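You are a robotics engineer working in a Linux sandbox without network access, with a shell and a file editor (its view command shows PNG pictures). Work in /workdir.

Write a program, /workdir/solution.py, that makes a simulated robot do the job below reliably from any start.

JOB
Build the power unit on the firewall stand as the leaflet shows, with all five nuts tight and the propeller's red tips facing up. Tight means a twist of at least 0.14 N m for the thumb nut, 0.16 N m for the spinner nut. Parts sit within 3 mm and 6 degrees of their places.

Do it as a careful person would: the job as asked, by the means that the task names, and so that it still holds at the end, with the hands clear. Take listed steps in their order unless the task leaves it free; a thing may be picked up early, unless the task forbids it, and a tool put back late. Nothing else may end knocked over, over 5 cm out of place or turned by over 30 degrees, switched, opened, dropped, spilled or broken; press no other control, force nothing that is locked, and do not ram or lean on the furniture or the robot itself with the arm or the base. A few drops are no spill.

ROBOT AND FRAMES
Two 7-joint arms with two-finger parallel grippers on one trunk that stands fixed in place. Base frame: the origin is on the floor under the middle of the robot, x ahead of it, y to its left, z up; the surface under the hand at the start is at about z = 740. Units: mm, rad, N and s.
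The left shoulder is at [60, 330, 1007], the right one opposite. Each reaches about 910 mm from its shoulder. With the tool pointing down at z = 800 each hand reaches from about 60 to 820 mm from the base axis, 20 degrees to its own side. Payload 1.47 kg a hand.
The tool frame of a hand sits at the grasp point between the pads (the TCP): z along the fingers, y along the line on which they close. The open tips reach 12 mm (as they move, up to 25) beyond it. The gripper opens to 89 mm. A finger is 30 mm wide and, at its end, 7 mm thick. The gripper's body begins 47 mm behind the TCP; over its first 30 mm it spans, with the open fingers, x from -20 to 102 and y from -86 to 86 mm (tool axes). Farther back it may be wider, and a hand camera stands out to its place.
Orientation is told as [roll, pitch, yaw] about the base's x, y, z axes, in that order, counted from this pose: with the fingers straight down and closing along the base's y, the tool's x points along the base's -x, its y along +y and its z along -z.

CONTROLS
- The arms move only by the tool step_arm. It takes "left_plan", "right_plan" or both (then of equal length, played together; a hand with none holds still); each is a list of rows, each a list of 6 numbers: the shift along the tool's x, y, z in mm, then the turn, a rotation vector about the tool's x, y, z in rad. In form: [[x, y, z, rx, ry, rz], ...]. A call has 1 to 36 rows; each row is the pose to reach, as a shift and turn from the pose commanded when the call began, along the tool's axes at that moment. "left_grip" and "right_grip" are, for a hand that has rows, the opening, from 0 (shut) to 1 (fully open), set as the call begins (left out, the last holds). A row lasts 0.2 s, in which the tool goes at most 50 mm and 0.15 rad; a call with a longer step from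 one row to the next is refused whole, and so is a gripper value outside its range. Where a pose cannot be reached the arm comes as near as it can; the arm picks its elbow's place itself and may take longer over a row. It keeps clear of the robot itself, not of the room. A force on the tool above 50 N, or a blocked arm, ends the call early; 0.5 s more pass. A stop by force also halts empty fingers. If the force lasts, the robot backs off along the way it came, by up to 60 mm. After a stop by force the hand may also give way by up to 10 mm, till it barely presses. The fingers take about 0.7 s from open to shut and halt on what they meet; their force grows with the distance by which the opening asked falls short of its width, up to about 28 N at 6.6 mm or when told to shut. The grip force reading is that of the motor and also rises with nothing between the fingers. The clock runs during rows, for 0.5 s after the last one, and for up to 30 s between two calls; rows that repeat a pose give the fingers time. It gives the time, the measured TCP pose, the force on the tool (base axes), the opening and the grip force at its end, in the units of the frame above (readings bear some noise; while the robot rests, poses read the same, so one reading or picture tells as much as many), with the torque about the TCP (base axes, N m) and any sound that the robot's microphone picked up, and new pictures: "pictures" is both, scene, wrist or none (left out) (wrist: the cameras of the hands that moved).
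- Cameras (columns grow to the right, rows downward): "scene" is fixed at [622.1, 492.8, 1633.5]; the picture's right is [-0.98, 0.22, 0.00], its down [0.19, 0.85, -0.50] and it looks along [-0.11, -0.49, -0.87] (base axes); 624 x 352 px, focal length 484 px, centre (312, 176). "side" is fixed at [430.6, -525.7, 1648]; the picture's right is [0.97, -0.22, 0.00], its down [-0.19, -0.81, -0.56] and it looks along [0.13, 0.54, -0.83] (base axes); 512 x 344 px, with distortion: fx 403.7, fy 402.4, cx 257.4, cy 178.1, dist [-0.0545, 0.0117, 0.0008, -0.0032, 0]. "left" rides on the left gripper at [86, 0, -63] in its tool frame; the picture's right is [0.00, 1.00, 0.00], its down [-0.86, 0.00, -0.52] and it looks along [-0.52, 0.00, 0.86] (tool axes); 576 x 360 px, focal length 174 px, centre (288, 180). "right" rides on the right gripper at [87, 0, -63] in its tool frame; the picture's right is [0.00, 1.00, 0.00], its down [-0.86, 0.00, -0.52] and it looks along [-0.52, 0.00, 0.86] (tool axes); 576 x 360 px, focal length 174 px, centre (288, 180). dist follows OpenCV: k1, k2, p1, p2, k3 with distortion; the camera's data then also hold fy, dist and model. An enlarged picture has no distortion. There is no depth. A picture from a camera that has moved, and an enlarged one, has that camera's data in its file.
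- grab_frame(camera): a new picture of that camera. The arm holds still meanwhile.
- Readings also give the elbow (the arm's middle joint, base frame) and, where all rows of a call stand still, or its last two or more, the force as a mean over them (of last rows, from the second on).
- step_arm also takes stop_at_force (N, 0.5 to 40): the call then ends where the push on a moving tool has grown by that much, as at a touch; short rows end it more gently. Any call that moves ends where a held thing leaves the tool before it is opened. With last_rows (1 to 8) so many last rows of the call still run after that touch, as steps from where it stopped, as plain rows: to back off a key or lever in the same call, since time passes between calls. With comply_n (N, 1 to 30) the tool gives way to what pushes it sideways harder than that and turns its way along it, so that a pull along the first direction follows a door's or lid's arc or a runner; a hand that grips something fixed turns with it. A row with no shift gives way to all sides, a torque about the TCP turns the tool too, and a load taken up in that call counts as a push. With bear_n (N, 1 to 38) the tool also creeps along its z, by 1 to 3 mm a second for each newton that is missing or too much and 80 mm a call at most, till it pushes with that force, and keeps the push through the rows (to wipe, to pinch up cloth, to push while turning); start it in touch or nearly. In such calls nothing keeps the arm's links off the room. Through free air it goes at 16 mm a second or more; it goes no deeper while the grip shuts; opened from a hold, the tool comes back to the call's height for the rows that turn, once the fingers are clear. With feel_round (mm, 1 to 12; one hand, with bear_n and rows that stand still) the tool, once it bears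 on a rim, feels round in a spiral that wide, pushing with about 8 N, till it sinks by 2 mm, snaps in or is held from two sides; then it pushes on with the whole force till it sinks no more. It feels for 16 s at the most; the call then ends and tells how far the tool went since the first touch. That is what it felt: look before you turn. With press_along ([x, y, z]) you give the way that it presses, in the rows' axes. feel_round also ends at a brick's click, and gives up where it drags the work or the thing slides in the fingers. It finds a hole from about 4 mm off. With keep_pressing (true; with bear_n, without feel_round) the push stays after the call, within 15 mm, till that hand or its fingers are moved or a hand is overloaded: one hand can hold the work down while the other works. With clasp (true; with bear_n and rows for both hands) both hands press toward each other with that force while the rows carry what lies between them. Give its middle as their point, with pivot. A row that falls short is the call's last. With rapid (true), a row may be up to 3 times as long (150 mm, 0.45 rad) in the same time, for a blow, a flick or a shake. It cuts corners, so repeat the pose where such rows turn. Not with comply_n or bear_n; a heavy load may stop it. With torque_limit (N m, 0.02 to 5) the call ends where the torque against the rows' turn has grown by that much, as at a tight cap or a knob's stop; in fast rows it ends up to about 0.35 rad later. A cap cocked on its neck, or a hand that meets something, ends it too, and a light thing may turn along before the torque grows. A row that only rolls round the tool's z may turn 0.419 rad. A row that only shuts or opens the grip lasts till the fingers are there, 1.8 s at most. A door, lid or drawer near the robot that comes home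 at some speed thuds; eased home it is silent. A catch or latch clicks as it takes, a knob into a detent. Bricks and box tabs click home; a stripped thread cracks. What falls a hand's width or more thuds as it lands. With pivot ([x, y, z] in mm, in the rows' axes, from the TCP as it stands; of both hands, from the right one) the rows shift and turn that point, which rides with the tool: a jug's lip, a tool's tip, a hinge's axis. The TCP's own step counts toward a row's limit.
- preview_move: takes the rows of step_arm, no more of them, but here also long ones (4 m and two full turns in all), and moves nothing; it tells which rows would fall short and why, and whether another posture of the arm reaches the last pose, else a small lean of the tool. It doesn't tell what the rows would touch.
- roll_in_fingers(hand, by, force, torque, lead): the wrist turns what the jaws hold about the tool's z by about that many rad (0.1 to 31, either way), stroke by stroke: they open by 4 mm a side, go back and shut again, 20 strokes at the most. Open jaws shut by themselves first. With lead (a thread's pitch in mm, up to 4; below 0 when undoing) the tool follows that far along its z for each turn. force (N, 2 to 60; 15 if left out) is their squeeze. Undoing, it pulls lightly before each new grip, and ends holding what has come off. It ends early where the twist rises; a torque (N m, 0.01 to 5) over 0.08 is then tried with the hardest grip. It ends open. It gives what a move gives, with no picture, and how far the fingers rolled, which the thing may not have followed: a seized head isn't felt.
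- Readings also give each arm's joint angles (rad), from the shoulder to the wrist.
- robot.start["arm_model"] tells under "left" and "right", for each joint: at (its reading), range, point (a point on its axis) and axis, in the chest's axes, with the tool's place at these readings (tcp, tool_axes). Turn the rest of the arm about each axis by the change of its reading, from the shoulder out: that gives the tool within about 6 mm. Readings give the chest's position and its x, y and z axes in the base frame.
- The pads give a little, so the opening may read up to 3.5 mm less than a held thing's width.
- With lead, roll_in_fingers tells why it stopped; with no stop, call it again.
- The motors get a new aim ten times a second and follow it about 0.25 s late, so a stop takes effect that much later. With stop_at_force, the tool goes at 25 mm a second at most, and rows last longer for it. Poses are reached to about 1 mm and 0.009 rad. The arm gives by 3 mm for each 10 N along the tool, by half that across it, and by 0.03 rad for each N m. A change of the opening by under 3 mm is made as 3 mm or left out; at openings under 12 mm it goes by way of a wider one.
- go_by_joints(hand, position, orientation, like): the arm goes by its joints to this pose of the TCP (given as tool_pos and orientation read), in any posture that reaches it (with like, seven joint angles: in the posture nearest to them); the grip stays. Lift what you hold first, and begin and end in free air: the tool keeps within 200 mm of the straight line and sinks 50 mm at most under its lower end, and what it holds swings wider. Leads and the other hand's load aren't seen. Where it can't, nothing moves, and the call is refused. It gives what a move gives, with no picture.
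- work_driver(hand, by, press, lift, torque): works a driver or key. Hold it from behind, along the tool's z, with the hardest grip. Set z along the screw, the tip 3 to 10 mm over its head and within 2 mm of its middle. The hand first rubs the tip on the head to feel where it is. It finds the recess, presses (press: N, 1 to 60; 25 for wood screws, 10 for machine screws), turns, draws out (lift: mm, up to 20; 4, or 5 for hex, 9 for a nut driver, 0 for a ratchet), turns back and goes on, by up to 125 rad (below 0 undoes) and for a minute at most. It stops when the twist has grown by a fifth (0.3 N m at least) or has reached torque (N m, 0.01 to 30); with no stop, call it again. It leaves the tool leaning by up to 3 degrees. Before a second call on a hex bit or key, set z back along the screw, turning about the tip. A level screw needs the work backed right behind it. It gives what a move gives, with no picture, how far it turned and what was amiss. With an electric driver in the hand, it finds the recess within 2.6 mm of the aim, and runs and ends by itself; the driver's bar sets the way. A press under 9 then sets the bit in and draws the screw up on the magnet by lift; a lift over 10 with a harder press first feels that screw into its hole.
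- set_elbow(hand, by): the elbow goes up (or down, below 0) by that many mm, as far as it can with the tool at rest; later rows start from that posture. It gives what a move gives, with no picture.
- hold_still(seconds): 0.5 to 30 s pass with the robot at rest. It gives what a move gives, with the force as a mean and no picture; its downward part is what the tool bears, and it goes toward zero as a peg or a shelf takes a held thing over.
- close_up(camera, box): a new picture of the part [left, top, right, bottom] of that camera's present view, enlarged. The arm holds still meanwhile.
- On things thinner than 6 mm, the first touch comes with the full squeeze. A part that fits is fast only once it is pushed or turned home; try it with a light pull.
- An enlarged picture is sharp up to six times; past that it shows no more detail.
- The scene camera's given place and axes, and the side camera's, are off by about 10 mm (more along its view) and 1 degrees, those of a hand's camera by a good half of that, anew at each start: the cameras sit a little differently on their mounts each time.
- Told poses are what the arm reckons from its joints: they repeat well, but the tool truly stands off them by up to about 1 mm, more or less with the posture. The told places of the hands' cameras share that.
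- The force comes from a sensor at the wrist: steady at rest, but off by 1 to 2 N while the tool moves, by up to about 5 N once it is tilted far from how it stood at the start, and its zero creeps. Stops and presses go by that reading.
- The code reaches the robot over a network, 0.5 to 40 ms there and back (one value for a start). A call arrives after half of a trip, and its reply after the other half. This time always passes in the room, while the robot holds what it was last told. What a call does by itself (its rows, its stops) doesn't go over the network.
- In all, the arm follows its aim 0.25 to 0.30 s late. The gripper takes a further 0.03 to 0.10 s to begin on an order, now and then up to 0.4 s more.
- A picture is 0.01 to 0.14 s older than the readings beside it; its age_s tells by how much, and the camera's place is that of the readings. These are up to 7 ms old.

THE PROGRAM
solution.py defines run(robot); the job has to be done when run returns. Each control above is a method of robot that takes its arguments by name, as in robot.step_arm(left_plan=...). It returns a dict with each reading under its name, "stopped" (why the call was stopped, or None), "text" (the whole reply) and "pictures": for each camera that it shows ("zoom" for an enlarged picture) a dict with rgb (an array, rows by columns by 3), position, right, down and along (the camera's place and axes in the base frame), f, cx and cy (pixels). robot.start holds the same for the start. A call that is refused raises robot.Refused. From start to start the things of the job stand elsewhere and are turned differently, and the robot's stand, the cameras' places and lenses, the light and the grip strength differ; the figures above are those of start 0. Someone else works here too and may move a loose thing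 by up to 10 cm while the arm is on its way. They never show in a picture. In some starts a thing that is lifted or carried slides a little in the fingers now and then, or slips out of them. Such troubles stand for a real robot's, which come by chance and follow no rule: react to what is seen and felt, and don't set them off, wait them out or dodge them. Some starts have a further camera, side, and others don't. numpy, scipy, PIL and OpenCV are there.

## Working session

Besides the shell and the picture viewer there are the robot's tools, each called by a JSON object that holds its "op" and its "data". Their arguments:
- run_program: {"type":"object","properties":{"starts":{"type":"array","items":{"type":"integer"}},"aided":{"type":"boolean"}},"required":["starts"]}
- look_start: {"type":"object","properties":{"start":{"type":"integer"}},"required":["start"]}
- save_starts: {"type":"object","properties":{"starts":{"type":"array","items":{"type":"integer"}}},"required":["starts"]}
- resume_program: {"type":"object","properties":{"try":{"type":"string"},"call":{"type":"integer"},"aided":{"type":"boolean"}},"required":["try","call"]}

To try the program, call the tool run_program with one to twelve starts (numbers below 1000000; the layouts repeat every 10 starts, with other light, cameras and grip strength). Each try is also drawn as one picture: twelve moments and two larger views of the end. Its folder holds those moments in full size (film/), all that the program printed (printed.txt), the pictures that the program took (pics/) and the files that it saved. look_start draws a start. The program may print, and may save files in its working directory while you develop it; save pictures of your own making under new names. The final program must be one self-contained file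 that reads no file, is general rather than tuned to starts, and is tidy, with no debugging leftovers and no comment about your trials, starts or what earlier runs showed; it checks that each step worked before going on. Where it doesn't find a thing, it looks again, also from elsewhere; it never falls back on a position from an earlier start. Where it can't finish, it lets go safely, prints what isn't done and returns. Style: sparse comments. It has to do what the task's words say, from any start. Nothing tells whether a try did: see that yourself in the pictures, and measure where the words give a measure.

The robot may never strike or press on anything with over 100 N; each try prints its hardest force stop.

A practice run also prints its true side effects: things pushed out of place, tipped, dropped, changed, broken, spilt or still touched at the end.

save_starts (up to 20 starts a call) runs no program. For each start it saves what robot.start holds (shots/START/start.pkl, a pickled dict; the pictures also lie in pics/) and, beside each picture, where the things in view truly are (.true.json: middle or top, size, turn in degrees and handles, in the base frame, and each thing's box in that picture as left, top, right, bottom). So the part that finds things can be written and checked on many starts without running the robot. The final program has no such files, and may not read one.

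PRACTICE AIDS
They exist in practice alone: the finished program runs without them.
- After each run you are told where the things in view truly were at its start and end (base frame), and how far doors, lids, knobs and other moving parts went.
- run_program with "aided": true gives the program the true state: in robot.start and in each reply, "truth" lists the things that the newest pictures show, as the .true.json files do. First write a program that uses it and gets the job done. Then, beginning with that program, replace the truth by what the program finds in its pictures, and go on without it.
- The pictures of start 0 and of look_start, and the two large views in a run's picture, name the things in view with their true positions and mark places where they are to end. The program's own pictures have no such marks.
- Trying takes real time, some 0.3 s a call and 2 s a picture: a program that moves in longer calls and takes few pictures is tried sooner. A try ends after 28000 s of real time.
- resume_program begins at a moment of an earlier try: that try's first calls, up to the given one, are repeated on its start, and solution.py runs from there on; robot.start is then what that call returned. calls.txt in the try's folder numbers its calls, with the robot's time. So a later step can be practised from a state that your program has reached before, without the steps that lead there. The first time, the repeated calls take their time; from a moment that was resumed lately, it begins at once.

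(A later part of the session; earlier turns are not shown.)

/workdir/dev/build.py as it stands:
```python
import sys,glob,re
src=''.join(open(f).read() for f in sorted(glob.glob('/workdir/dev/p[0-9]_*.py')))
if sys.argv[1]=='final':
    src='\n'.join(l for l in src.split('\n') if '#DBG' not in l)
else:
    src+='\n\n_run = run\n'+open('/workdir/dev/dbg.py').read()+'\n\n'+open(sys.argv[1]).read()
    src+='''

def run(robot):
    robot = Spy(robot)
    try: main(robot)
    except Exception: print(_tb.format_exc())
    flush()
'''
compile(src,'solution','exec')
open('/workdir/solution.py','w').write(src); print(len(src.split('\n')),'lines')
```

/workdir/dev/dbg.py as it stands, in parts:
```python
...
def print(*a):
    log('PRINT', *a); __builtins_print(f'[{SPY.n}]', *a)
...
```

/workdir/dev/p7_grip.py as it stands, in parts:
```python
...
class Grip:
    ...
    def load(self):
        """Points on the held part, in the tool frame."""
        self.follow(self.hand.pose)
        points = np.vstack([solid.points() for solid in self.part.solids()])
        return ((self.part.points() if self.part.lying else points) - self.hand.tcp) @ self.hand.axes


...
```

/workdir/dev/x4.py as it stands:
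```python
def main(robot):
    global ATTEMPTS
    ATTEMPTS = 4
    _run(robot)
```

```bash
cd /workdir/runs; cat > ../dev/t_slip.py <<'E'
import pickle,glob,sys,numpy as np
np.set_printoptions(precision=0,suppress=True,linewidth=200)
for f in sorted(sum((glob.glob(f'/workdir/runs/{r}_*/calls.pkl') for r in sys.argv[1:]),[])):
    C=pickle.load(open(f,'rb')); shut=None
    for i,(n,a,r) in enumerate(C):
        for h in('left','right'):
            if a.get(h+'_grip')==0.0 and a[h+'_plan'][0]==1: shut=(i+1,r['time_s'],np.array(r[h+'_tool_pos']),r[h+'_opening'])
        if 'left the tool' in (r.get('stopped') or ''):
            h='left' if 'left hand' in r['stopped'] else 'right'
            print(f.split('/')[-2],i+1,n,np.array(r[h+'_tool_pos']),'t',r['time_s'],'shut',shut)
E
python3 ../dev/t_slip.py 011 012; grep -H -E "PRINT" 011*/log.txt | grep -v -E "thread|held up|Traceback" | cut -c1-140 | head -30; grep -A3 -E "PRINT thumb" 012_start50/log.txt 012_start52/log.txt | grep -E "survey|seen" | head -8| cut -c1-330; grep -h -A6 "PRINT propeller" 012_start57/log.txt | head -5 | cut -c1-250; grep -B3 -A3 -h PRINT 012_start58/log.txt | cut -c1-200; for s in 50 51 52 53 54 55 56 57 58 59; do awk '/stroke /{t=0; printf "| "} /  st /{t+=$4/6.283; if ($0~/torque/) printf "%.1f ",t; else if (t>5.7 && 0) printf "."} END{print ""}' 012_start$s/log.txt; done
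```

```text
011_start40 574 step_arm [726.  49. 862.] t 930.9 shut (550, 905.6, array([726.,  30., 867.]), 0.0)
011_start40 738 step_arm [718. -33. 888.] t 1117.4 shut (737, 1116.0, array([728., -41., 848.]), 26.0)
011_start41 142 go_by_joints [610.  32. 879.] t 179.8 shut (140, 176.8, array([403.,  80., 769.]), 54.8)
011_start41 192 step_arm [583. -22. 797.] t 240.5 shut (190, 238.5, array([585., -20., 769.]), 54.8)
011_start41 672 step_arm [707.  -9. 889.] t 952.9 shut (671, 951.4, array([729.,  -6., 847.]), 24.5)
011_start45 761 step_arm [733. -67. 903.] t 1298.6 shut (760, 1296.8, array([735., -92., 854.]), 18.8)
011_start45 867 step_arm [736. -59. 924.] t 1460.8 shut (866, 1459.3, array([734., -92., 854.]), 18.8)
011_start47 765 step_arm [726. -31. 897.] t 1485.3 shut (764, 1483.9, array([731., -12., 854.]), 18.5)
012_start57 835 go_by_joints [685. -82. 958.] t 1571.5 shut (832, 1567.3, array([ 626., -326.,  790.]), 24.1)
011_start40/log.txt:[628 1000s] PRINT thumb nut on stud 4: row 1 steps farther than a row can; nothing moved
011_start41/log.txt:[88 117s] PRINT making room: it found no way there; nothing moved
011_start41/log.txt:[142 180s] PRINT controller: the part slipped
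011_start41/log.txt:[192 240s] PRINT controller: the part slipped
011_start41/log.txt:[328 419s] PRINT standoff on stud 3: it is no longer where it was seen
011_start41/log.txt:[933 1374s] PRINT thumb nut on stud 1: row 1 steps farther than a row can; nothing moved
011_start43/log.txt:[518 977s] PRINT thumb nut on stud 1: it does not get tight
011_start43/log.txt:[832 1624s] PRINT thumb nut on stud 1: it does not get tight
011_start43/log.txt:[1147 2271s] PRINT thumb nut on stud 1: it does not get tight
011_start45/log.txt:[515 943s] PRINT thumb nut on stud 1: it does not get tight
011_start45/log.txt:[760 1297s] PRINT thumb nut on stud 4: row 1 steps farther than a row can; nothing moved
011_start45/log.txt:[866 1459s] PRINT thumb nut on stud 4: row 1 steps farther than a row can; nothing moved
011_start46/log.txt:[1198 1822s] PRINT spinner nut: it found no way there; nothing moved
011_start47/log.txt:[476 897s] PRINT thumb nut on stud 1: it does not get tight
011_start47/log.txt:[764 1484s] PRINT thumb nut on stud 1: row 1 steps farther than a row can; nothing moved
011_start47/log.txt:[1079 2133s] PRINT thumb nut on stud 1: it does not get tight
011_start48/log.txt:[478 904s] PRINT thumb nut on stud 1: it does not get tight
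011_start48/log.txt:[792 1572s] PRINT thumb nut on stud 1: it does not get tight
012_start50/log.txt-[468 694s] survey 8 of 9 boar88(525,2,740) rest75(630,-274,740) prop80(630,-274,762) cowl75(696,183,740) nut94(361,-30,740) wash93(501,-94,756) nut92(391,132,740) nutL86(549,131,750) driv68(740,-322,740) spinL49(499,-96,774)
012_start50/log.txt-[518 730s] survey 9 of 9 boar88(524,1,740) rest78(628,-274,740) prop83(629,-274,762) cowl75(695,183,740) wash96(500,-96,756) nut96(390,132,740) nut94(360,-30,740) nutL88(549,131,750) driv73(739,-322,740) spinL55(622,-166,758) nutL50(654,192,750)
012_start50/log.txt-[523 755s] seen nut right [389.76 131.47 770.62   3.49   0.35] [0.83 0.21 0.  ] 0.3 ERR [-0.3  1.3  0. ] t0
012_start50/log.txt:[523 755s] PRINT thumb nut on stud 1: it is no longer where it was seen
012_start50/log.txt-[561 778s] survey 8 of 9 boar88(524,1,740) rest76(629,-274,740) prop80(629,-274,762) cowl75(696,182,740) nut94(360,-30,740) nut92(390,132,740) wash92(500,-95,756) nutL86(548,131,750) driv68(739,-322,740) spinL49(497,-96,774)
012_start50/log.txt-[611 814s] survey 8 of 9 boar88(525,2,740) rest76(630,-274,740) prop82(630,-273,762) cowl75(697,183,740) wash96(501,-95,756) nut94(391,132,740) nut94(361,-30,740) nutL86(550,131,750) driv72(740,-322,740) spinL55(623,-165,758)
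012_start50/log.txt-[616 838s] seen nut left [392.13 132.55 769.48   3.49   0.2 ] [ 0.36 -0.28  0.  ] 0.9 ERR [-1.4  0.4 -0. ] t0
012_start50/log.txt-[990 1552s] survey 4 of 6 boar90(525,2,740) rest75(630,-274,740) prop81(630,-274,762) cowl75(697,183,740) wash93(501,-94,756) driv71(740,-322,740)
[835 1572s] PRINT propeller: the part slipped
[875 1592s] survey 2 of 3 rest92(633,-325,740) boar89(532,-33,740) wash96(502,-129,756) spinL72(523,-248,758)
[925 1625s] survey 3 of 3 rest93(630,-325,740) boar89(530,-34,740) prop62(693,-153,762) wash96(501,-129,756) spinL77(522,-249,758)
[925 1625s] PRINT propeller: no hand can get to it
[963 1660s] survey 2 of 3 rest92(633,-325,740) boar90(532,-33,740) wash96(502,-129,756) spinL76(523,-248,758)
[770 1531s] sits cowl [-0.22  0.09  0.  ] -0.0 0.53 ERR [ 1.4 -0.9  0. ] t0
[776 1559s] seen driver right [ 722.14 -385.96  772.16    4.71   -0.15] [ 0.55 -0.66 -0.  ] 0.72 ERR [-1.9 -0.  -0. ] t0
[779 1563s] shut 0.0 17.6 [-1.3  0.3  4.3]
[779 1563s] PRINT driver: the fingers missed it
[818 1586s] survey 4 of 4 boar91(526,-49,740) rest79(636,-351,740) prop83(635,-351,762) wash94(501,-145,756) driv83(733,-381,740) spinL57(537,-249,758)
[823 1605s] seen driver right [ 733.47 -380.94  766.79    4.71    0.  ] [ 0.75 -0.07  0.  ] 0.79 ERR [-1.4 -0.6 -0. ] t0
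[826 1610s] shut 27.3 24.0 [-0.7  0.2  0.4]
--
[900 1712s] shut 25.5 23.6 [-0.4  0.2  1.1]
[908 1725s] set down spinner [386.33 -33.96 766.33   3.84   0.  ] None
[914 1732s] seen spinner left [379.69 -39.   769.82   0.7   -0.35] [-7.46 -7.82 -0.  ] 0.21 ERR [-14.  -12.7   0.5] t107
[914 1732s] PRINT spinner nut: it is no longer where it was seen
[952 1757s] survey 1 of 1 boar90(524,-50,740) rest88(635,-350,740) spinL71(389,-32,758)
[955 1763s] seen spinner right [391.12 -29.87 769.97   3.87  -0.35] [-0.    0.55 -0.  ] 0.73 ERR [-1.1 -0.7  0.7] t107
[958 1769s] shut 25.5 23.9 [-0.6 -0.3  0.3]
--
[1068 2018s]   st 0.06 0.3 [-0.3 -1.1  0. ] 25.5 [ 0.19 -0.58  0.47] 0.12 stopped in row 3 (right hand): the torque grew by the amount asked; th
[1071 2023s]   st 0.97 0.38 [-1.3 -1.6  0. ] 26.1 [ 0.39  0.62 -0.13] 0.0 
[1073 2026s] ladder [True, True, False] [690.  -50.  918.5] y-155 [690. -50. 890.] y0
[1074 2027s] PRINT The power unit is built and all five nuts are tight.
[1077 2033s] real 4640.39
| 6.2 6.3 6.4 6.4 | 0.0 0.1 0.2 | 6.5 6.6 6.6 | 6.1 6.2 6.3 6.3 6.4 
| 7.5 7.5 7.5 7.5 | 7.6 7.7 7.9 7.9 8.1 | 6.0 6.0 6.0 6.0 | 6.0 6.1 6.2 6.3 | 6.0 6.0 6.1 6.2 6.3 6.4 
| 6.4 6.5 6.5 6.5 | 
| 6.2 6.4 6.4 6.5 6.6 | 2.5 4.5 6.6 6.7 6.8 6.9 | 6.0 6.1 6.1 6.1 6.2 | 6.0 6.1 6.2 6.3 | 6.0 6.0 6.0 6.0 6.0 6.0 
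| 7.3 7.3 7.3 7.3 7.3 | 5.8 7.5 7.5 7.6 7.6 | 6.1 6.1 6.1 6.2 6.2 | 6.0 6.1 6.1 6.2 6.3 | 6.0 6.1 6.1 6.2 6.3 6.4 
| 6.2 6.3 6.3 6.4 6.5 | 5.5 6.2 6.3 6.3 | 6.1 6.2 6.2 6.3 6.4 | 6.0 6.1 6.1 6.1 | 6.0 6.0 6.1 6.1 6.2 6.3 
| 6.6 6.6 6.8 6.8 6.9 | | | | 
| 6.9 6.9 6.9 6.9 | 6.2 6.8 7.0 8.5 9.1 9.1 9.2 | 6.1 6.1 6.2 6.3 | 6.1 6.2 6.2 6.3 
| 7.4 7.4 7.4 7.5 | 7.5 7.5 7.6 | 6.1 6.2 6.2 6.3 | 6.1 6.1 6.2 6.2 | 6.0 6.0 6.0 6.1 6.1 
| 6.0 6.0 6.1 6.1 6.1 | 6.1 6.1 6.2 6.2 6.3 | 6.1 6.2 6.3 6.3 6.4 | 6.0 6.0 6.1 6.1 6.2 | 6.0 6.0 6.1 6.1 6.2 6.2 
```

View /workdir/runs/012_start57/film.png

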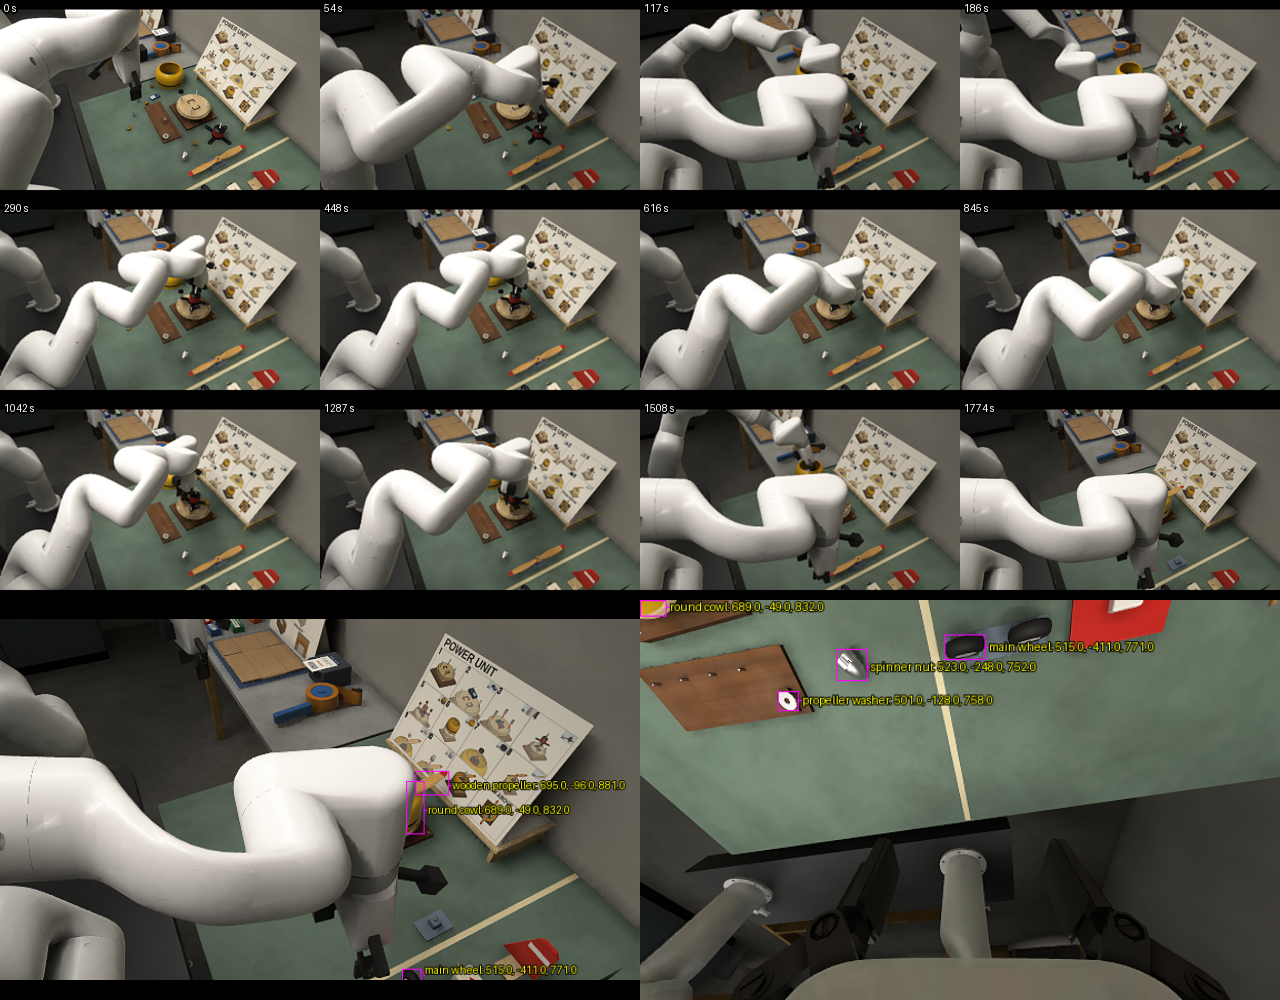

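```bash
cd /workdir/dev; wc -l p*.py x4.py dbg.py build.py; cat p1_core.py p2_hand.py
```

```text
  267 p1_core.py
  155 p2_hand.py
   63 p3_stand.py
   86 p4_world.py
  245 p5_see.py
  257 p6_cell.py
  282 p7_grip.py
  308 p8_job.py
    5 pano.py
    4 x4.py
   80 dbg.py
   16 build.py
 1768 total
"""Builds the power unit on the firewall stand. Lengths in mm, angles in rad, base frame."""
import contextlib
import itertools

import cv2
import numpy as np
from scipy.spatial.transform import Rotation

TABLE = 740.0
UP = np.array([0.0, 0.0, 1.0])
STRAIGHT_DOWN = np.diag([-1.0, 1.0, -1.0])

# Heights on the stand.
PLATE_Z, LIP_Z, WALL_Z, STUD_Z, MOTOR_Z, NUT_Z = 752.0, 788.0, 796.0, 836.0, 821.0, 824.0
DRIVER_Z, PROP_Z, WASHER_Z, SPINNER_Z, SHAFT_Z = 874.0, 884.0, 896.0, 900.0, 914.0
STUD_CIRCLE = 60.0


class Failed(Exception):
    """A step did not work out."""


# ---------------------------------------------------------------- geometry

def rot(vector):
    return Rotation.from_rotvec(vector).as_matrix()


def rotvec(matrix):
    return Rotation.from_matrix(matrix).as_rotvec()


def rot_z(angle):
    c, s = np.cos(angle), np.sin(angle)
    return np.array([[c, -s, 0.0], [s, c, 0.0], [0.0, 0.0, 1.0]])


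def rot_y(angle):
    c, s = np.cos(angle), np.sin(angle)
    return np.array([[c, 0.0, s], [0.0, 1.0, 0.0], [-s, 0.0, c]])


def tool_axes(yaw, lean):
    """Fingers down, closing line level; a positive lean raises the camera's side."""
    return rot_z(yaw) @ rot_y(lean) @ STRAIGHT_DOWN


def wrap(angle, period=2 * np.pi):
    return (angle + period / 2) % period - period / 2


def heading(angle):
    return np.array([np.cos(angle), np.sin(angle), 0.0])


def bearing(vector):
    return np.arctan2(vector[1], vector[0])


def unit(vector):
    return vector / np.linalg.norm(vector, axis=-1, keepdims=True)


def at_height(point, z):
    return np.array([point[0], point[1], z], float)


def apart(a, b):
    return np.hypot(a[0] - b[0], a[1] - b[1])


def lifted(pose, by):
    return pose + np.r_[by, 0, 0]


def square_grid(half, step):
    ticks = np.arange(-half, half + step / 2, step)
    return np.stack(np.broadcast_arrays(ticks[:, None], ticks, 0.0), axis=-1)


def level_grid(half, step):
    return square_grid(half, step).reshape(-1, 3)


# ---------------------------------------------------------------- pictures and edge fitting

PAINTS = {  # tints, less that of the mat
    "mat": (0.0, 0.0), "grey": (0.15, 0.1), "slate": (0.04, 0.22), "blue": (-0.05, 0.45), "red": (1.2, 0.0),
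    "pale": (0.27, -0.15), "brown": (0.48, -0.24), "blade": (0.36, -0.36), "brass": (0.36, -0.75),
    "yellow": (0.4, -1.6)}


def tint(colours):
    """Log ratios of red and of blue to green."""
    logs = np.log(colours + 6.0)
    return logs[..., ::2] - logs[..., 1:2]


class View:
    """A picture and its camera; mount is the camera's shift and turn from where it is told to be."""

    def __init__(self, picture, mount, mat=None):
        self.rgb = np.asarray(picture["rgb"])
        self.image = cv2.GaussianBlur(self.rgb.astype(np.float32), (0, 0), 0.8)
        self.size = np.array(self.rgb.shape[1::-1])
        self.f = picture["f"]
        self.centre = np.array([picture["cx"], picture["cy"]]) - 0.5
        self.told_eye = np.array(picture["position"], float)
        axes = np.column_stack([picture[k] for k in ("right", "down", "along")])
        self.told_axes = Rotation.from_matrix(axes).as_matrix()
        self.remount(mount)
        self.mat = self.mat_tint() if mat is None else mat
        self.labels, self.masks = None, {}

    def mat_tint(self):
        points = level_grid(300, 4) + [560, 0, TABLE]
        colours = self.colours(points[self.inside(self.project(points))])
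        tints = tint(colours[colours[:, 1] > 45])
        rough = np.median(tints[tints[:, 0] < np.percentile(tints[:, 0], 25)], axis=0)
        return np.median(tints[np.linalg.norm(tints - rough, axis=1) < 0.08], axis=0)

    def paint(self, name):
        """Where the picture has one of the PAINTS, or steel, a light grey. Glare may be any bright material."""
        if self.labels is None:
            tints, paints = tint(self.image) - self.mat, np.array(list(PAINTS.values()))
            self.labels = np.argmax(tints @ paints.T - np.sum(paints ** 2, axis=1) / 2, axis=2)
        if name not in self.masks:
            if name == "steel":
                mask = (self.labels == list(PAINTS).index("grey")) & (self.image[..., 1] > 42)
            else:
                mask = self.labels == list(PAINTS).index(name)
            glare = (self.image[..., 1] > 238) & (name in ("steel", "brass", "pale"))
            self.masks[name] = (mask | glare).astype(np.float32)
        return self.masks[name]

    def remount(self, mount):
        self.eye = self.told_eye + self.told_axes @ mount[:3]
        self.axes = self.told_axes @ rot(mount[3:6])

    def project(self, points):
        q = (np.asarray(points, float) - self.eye) @ self.axes
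        return self.centre + self.f * q[..., :2] / np.maximum(q[..., 2:], 1.0)

    def on_level(self, pixels, z):
        pixels = (np.asarray(pixels, float) - self.centre) / self.f
        ray = np.concatenate([pixels, np.ones_like(pixels[..., :1])], -1) @ self.axes.T
        return self.eye + ray * (z - self.eye[2]) / ray[..., 2:]

    def scale(self, point):
        return self.f / max((point - self.eye) @ self.axes[:, 2], 1.0)

    def inside(self, pixels, margin=4):
        return np.all((pixels > margin) & (pixels < self.size - 1 - margin), axis=-1)

    def sample(self, pixels, paint=None):
        """The colours at pixels, or how much of a paint is there."""
        image = self.image if paint is None else self.paint(paint)
        grid = np.asarray(pixels, np.float32)
        flat = grid.reshape(1, -1, 2) if grid.ndim < 3 else grid
        values = cv2.remap(image, flat[..., 0], flat[..., 1], cv2.INTER_LINEAR, borderMode=cv2.BORDER_REPLICATE)
        return values.reshape(grid.shape[:-1] + image.shape[2:])

    def colours(self, points):
        return self.sample(self.project(points))

    def blobs(self, paint, radius, centre, half):
        """The points of the level through centre where a paint makes a blob of about that radius, best first."""
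        step = radius / 6
        points = square_grid(half, step) + centre
        pixels = self.project(points)
        mask = self.sample(pixels, paint) * self.inside(pixels, 1)
        score = spread_over(mask, disc(6)) - 0.7 * spread_over(mask, disc(11) - disc(8))
        peak = (score > 0.25) & (score == cv2.dilate(score, np.ones((13, 13))))
        return points[peak][np.argsort(-score[peak])]


def disc(radius):
    ticks = np.arange(-12, 13)
    return np.clip(radius + 0.5 - np.hypot(ticks[:, None], ticks), 0, 1).astype(np.float32)


def spread_over(image, kernel):
    return cv2.filter2D(image.astype(np.float32), -1, kernel / kernel.sum(), borderType=cv2.BORDER_CONSTANT)


def arc(centre, radius, count, middle=0.0, half=np.pi):
    """Outline samples as rows of point and tangent; the inside lies left of the tangent."""
    a = middle + half * (2 * (np.arange(count) + 0.5) / count - 1)
    c, s = np.cos(a), np.sin(a)
    return np.column_stack([centre + radius * np.column_stack([c, s, 0 * a]), -s, c, 0 * a])


def line(start, end, count):
    start, end = np.asarray(start, float), np.asarray(end, float)
    t = (np.arange(count)[:, None] + 0.5) / count
    return np.hstack([start + t * (end - start), np.tile(unit(end - start), (count, 1))])


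def flipped(outline):
    return outline * [1, 1, 1, -1, -1, -1]


def placed(outline, origin, axes):
    return np.hstack([outline[:, :3] @ axes.T + origin, outline[:, 3:] @ axes.T])


def outline_pixels(view, outline):
    """Where an outline lies in a picture: pixels, tangents and outward normals."""
    pixels = view.project(outline[:, :3])
    along = view.project(outline[:, :3] + 0.1 * outline[:, 3:]) - pixels
    along /= np.linalg.norm(along, axis=1, keepdims=True) + 1e-9
    return pixels, along, np.column_stack([-along[:, 1], along[:, 0]])


def find_edges(view, outline, reach, contrast=None):
    """The edge next to each sample. contrast: colour weights that grow from outside to inside."""
    pixels, along, normal = outline_pixels(view, outline)
    steps = np.arange(-reach - 1, reach + 1.01, 0.5)
    grid = pixels[:, None] + normal[:, None] * steps[:, None]
    profile = sum(view.sample(grid + k * along[:, None]) for k in (-1.5, 0.0, 1.5)) / 3
    slope = profile[:, :-2] - profile[:, 2:]
    slope = np.linalg.norm(slope, axis=2) if contrast is None else np.maximum(slope @ contrast, 0)
    middle, steps = slope[:, 1:-1], steps[2:-2]
    peak = (middle >= slope[:, 2:]) & (middle > slope[:, :-2])
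    best = np.argmax(peak * np.sqrt(middle) * np.exp(-0.5 * (steps / reach) ** 2), axis=1)
    rows = np.arange(len(pixels))
    a, b, c = (slope[rows, best + k] for k in range(3))
    offset = steps[best] + 0.5 * np.clip(0.5 * (a - c) / (a - 2 * b + c - 1e-9), -1, 1)
    good = peak[rows, best] & (b > 2.5) & view.inside(pixels)
    return pixels + normal * offset[:, None], normal, good * np.minimum(b / 8, 1.0)


def fit_outline(views, model, start, spread, reaches, contrast=None, tolerance=0.9):
    """Fits model(parameters, view) to the pictures' edges; spread is how far each parameter may be off.

    Gives the parameters and the share of the samples in view that lie on an edge.
    """
    start, spread = np.array(start, float), np.array(spread, float)
    x = np.zeros(len(start))
    for reach in reaches:
        edges = [find_edges(v, model(start + x * spread, v), reach, contrast) for v in views]
        found, normal, trust = (np.concatenate(part) for part in zip(*edges))

        def misfit(x):
            pixels = [v.project(model(start + x * spread, v)[:, :3]) for v in views]
            return np.sum((np.concatenate(pixels) - found) * normal, axis=1)

        miss = misfit(x)
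        slopes = np.column_stack([(misfit(x + 0.01 * e) - miss) / 0.01 for e in np.eye(len(x))])
        step = np.zeros(len(x))
        for width in reach * np.array([1.0, 0.6, 0.4, 0.25, 0.25, 0.25]):
            weight = trust / (1 + ((miss + slopes @ step) / width) ** 2) ** 2
            weighted = slopes.T * weight
            step = np.linalg.solve(weighted @ slopes + np.eye(len(x)), -weighted @ miss - x)
        x = x + step
    on_edge = (np.abs(misfit(x)) < tolerance) & (trust > 0)
    in_view = sum(v.inside(v.project(model(start + x * spread, v)[:, :3])).sum() for v in views)
    return start + x * spread, on_edge.sum() / max(in_view, 1)


def edge_scores(view, outline, shifts, gap, contrast=None):
    """How well an outline lies on edges at each of the shifts."""
    _, _, normal = outline_pixels(view, outline)
    pixels = view.project(outline[None, :, :3] + shifts[:, None])
    step = view.sample(pixels - gap * normal) - view.sample(pixels + gap * normal)
    step = np.linalg.norm(step, axis=2) if contrast is None else np.maximum(step @ contrast, 0)
    return np.mean(step / (step + 15.0) * view.inside(pixels, 1), axis=1)


# ---------------------------------------------------------------- the hands

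FULL_OPEN = 89.0


def tip_depth(opening):
    """How far the fingertips stand out beyond the TCP."""
    return np.sqrt(55.0 ** 2 - (opening / 2 - 9.0) ** 2) - 30.0


class Arm:
    """The kinematics of one arm."""

    def __init__(self, start, name):
        model, chest = start["arm_model"][name], np.array(start["chest position"])
        self.side = 1 if name == "left" else -1
        self.home, self.limits = np.array(model["at"]), np.array(model["range"]).T
        self.pivots, self.ways = np.array(model["point"]) + chest, unit(np.array(model["axis"]))
        self.tool = np.array(model["tcp"]) + chest, np.array(model["tool_axes"]).T
        self.shoulder = self.pivots[0]
        self.parking = self.shoulder + [330, 60 * self.side, 20]

    def frames(self, joints):
        """The TCP, the tool's axes, and a point on each joint's axis with its direction."""
        axes, origin, pivots, ways = np.eye(3), np.zeros(3), [], []
        for pivot, way, turn in zip(self.pivots, self.ways, rot(self.ways * (joints - self.home)[:, None])):
            pivots.append(axes @ pivot + origin)
            ways.append(axes @ way)
            axes = axes @ turn
            origin = pivots[-1] - axes @ pivot
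        return axes @ self.tool[0] + origin, axes @ self.tool[1], np.array(pivots), np.array(ways)

    def outward(self, point):
        """The yaw at which the camera is on the far side of point and the wrist's roll is centred."""
        return bearing(point - self.shoulder) + self.side * np.pi

    def solve(self, pose, joints=None):
        """The joints for a pose, nearest to those given or else with the elbow up; None if out of reach."""
        goal, free = tool_axes(*pose[3:]), np.ones(7)
        if np.linalg.norm(pose[:3] - 246.7 * goal[:, 2] - self.shoulder) > 722:
            return None
        if joints is None:
            free[2] = 0.0
            turn = wrap(pose[3] - self.outward(pose[:3]))
            joints = np.array([-self.side * bearing(pose[:3] - self.shoulder), 0.1, 0, 1.7, 0, 1.2, self.side * turn])
        for _ in range(20):
            tcp, axes, pivots, ways = self.frames(joints)
            error = np.r_[(pose[:3] - tcp) / 300, rotvec(goal @ axes.T)]
            if np.abs(error).max() < 1e-3:
                return joints
            slopes = np.vstack([np.cross(ways, tcp - pivots).T / 300, ways.T]) * free
            step = slopes.T @ np.linalg.solve(slopes @ slopes.T + 1e-4 * np.eye(6), error)
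            joints = np.clip(joints + step * min(1.0, 0.35 / np.abs(step).max()), *self.limits)
        return None

    def slack(self, joints, wrist):
        """How far the arm is from being stretched, straight at the wrist or at a joint's end, roughly in mm."""
        ends = min((joints - self.limits[0]).min(), (self.limits[1] - joints).min(), joints[5] - 0.08)
        return min(646.0 - np.linalg.norm(wrist - self.shoulder), 150 * (ends - 0.05))


class Hand(Arm):
    """An arm with its gripper and camera. A pose is x, y, z, yaw and lean."""

    def __init__(self, robot, name):
        super().__init__(robot.start, name)
        self.robot, self.name = robot, name
        self.mount, self.stand = np.zeros(6), None
        self.read(robot.start)
        self.lens = View(robot.start["pictures"][name], self.mount)
        self.lens_place = self.axes.T @ (self.lens.told_eye - self.tcp)
        self.lens_axes = self.axes.T @ self.lens.told_axes

    def read(self, reply):
        self.reply, self.stopped = reply, reply["stopped"]
        self.tcp = np.array(self.reading("tool_pos"), float)
        self.axes = Rotation.from_euler("xyz", self.reading("orientation")).as_matrix() @ STRAIGHT_DOWN
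        lean = np.arctan2(self.axes[2, 0], -self.axes[2, 2])
        self.pose = np.r_[self.tcp, bearing(self.axes[:, 1]) - np.pi / 2, lean]
        self.aim = self.tcp, self.axes
        self.joints = np.array(self.reading("joint angles"))
        self.opening = self.reading("opening")
        self.force = np.array(self.reading("force"), float)

    def reading(self, what):
        return self.reply[f"{self.name}_{what}"]

    def play(self, poses, opening=None, loaded=False, **options):
        """Rows count from the measured pose, which evens out the arm's errors, but under load from its last aim."""
        tcp, axes = self.aim if loaded else (self.tcp, self.axes)
        options[self.name + "_plan"] = [
            np.r_[axes.T @ (pose[:3] - tcp), rotvec(axes.T @ tool_axes(*pose[3:]))].tolist() for pose in poses]
        if opening is not None:
            options[self.name + "_grip"] = float(np.clip(opening / FULL_OPEN, 0, 1))
        self.read(self.robot.step_arm(**options))
        if not self.stopped:
            self.aim = poses[-1][:3], tool_axes(*poses[-1][3:])

    def move(self, goal, opening=None, pace=42.0, **options):
        """Goes along a straight line, pace mm a row, with yaw and lean changing evenly."""
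        way = goal - self.pose
        way[3] = wrap(way[3])
        count = int(np.ceil(max(np.linalg.norm(way[:3]) / pace, np.linalg.norm(way[3:]) / 0.135, 1)))
        poses = [self.pose + way * (i + 1) / count for i in range(count)]
        for first in range(0, count, 35):
            rows = poses[first:first + 35]
            self.play(rows + rows[-1:], opening, **options)
            if self.stopped:
                break

    def shift(self, by, opening=None, **options):
        self.move(self.pose + np.r_[by, 0, 0], opening, **options)

    def grip(self, opening):
        aim = self.aim
        self.play([self.pose], opening)
        self.aim = aim

    def swing(self, joints, splits=2):
        """Goes by the joints; in halves where the whole way is refused."""
        tcp, axes, _, _ = self.frames(joints)
        angles = Rotation.from_matrix(axes @ STRAIGHT_DOWN).as_euler("xyz")
        try:
            self.read(self.robot.go_by_joints(hand=self.name, position=tcp.tolist(), orientation=angles.tolist(),
                                              like=joints.tolist()))
        except self.robot.Refused:
            say("refused", self.joints, joints)  #DBG
            if not splits:
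                raise
            self.swing((self.joints + joints) / 2, splits - 1)
            if not self.stopped:
                self.swing(joints, splits - 1)

    def look(self, point=None, width=None):
        """A picture from the hand's camera, enlarged so that its height spans width around point."""
        if point is None:
            return View(self.robot.grab_frame(camera=self.name)["pictures"][self.name], self.mount, self.lens.mat)
        lens = self.lens
        lens.told_eye = self.tcp + self.axes @ self.lens_place
        lens.told_axes = self.axes @ self.lens_axes
        lens.remount(self.mount)
        half = lens.size / 2 / np.clip(lens.size[1] / (width * lens.scale(point)), 1.02, 6.0)
        middle = np.clip(lens.project(point), half, lens.size - half)
        box = [float(x) for x in np.r_[middle - half, middle + half]]
        return View(self.robot.close_up(camera=self.name, box=box)["pictures"]["zoom"], self.mount, self.lens.mat)

    def panorama(self):
        """The view ahead of the fingers, put together from four enlarged pictures."""
        width, height = self.lens.size / 3
        tiles = [[self.robot.close_up(camera=self.name, box=[x * width, y * height, (x + 1) * width, (y + 1) * height])
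                  ["pictures"]["zoom"] for x in (0.5, 1.5)] for y in (0, 1)]
        rgb = np.vstack([np.hstack([tile["rgb"] for tile in row]) for row in tiles])
        return View(dict(tiles[0][0], rgb=rgb), self.mount, self.lens.mat)
```

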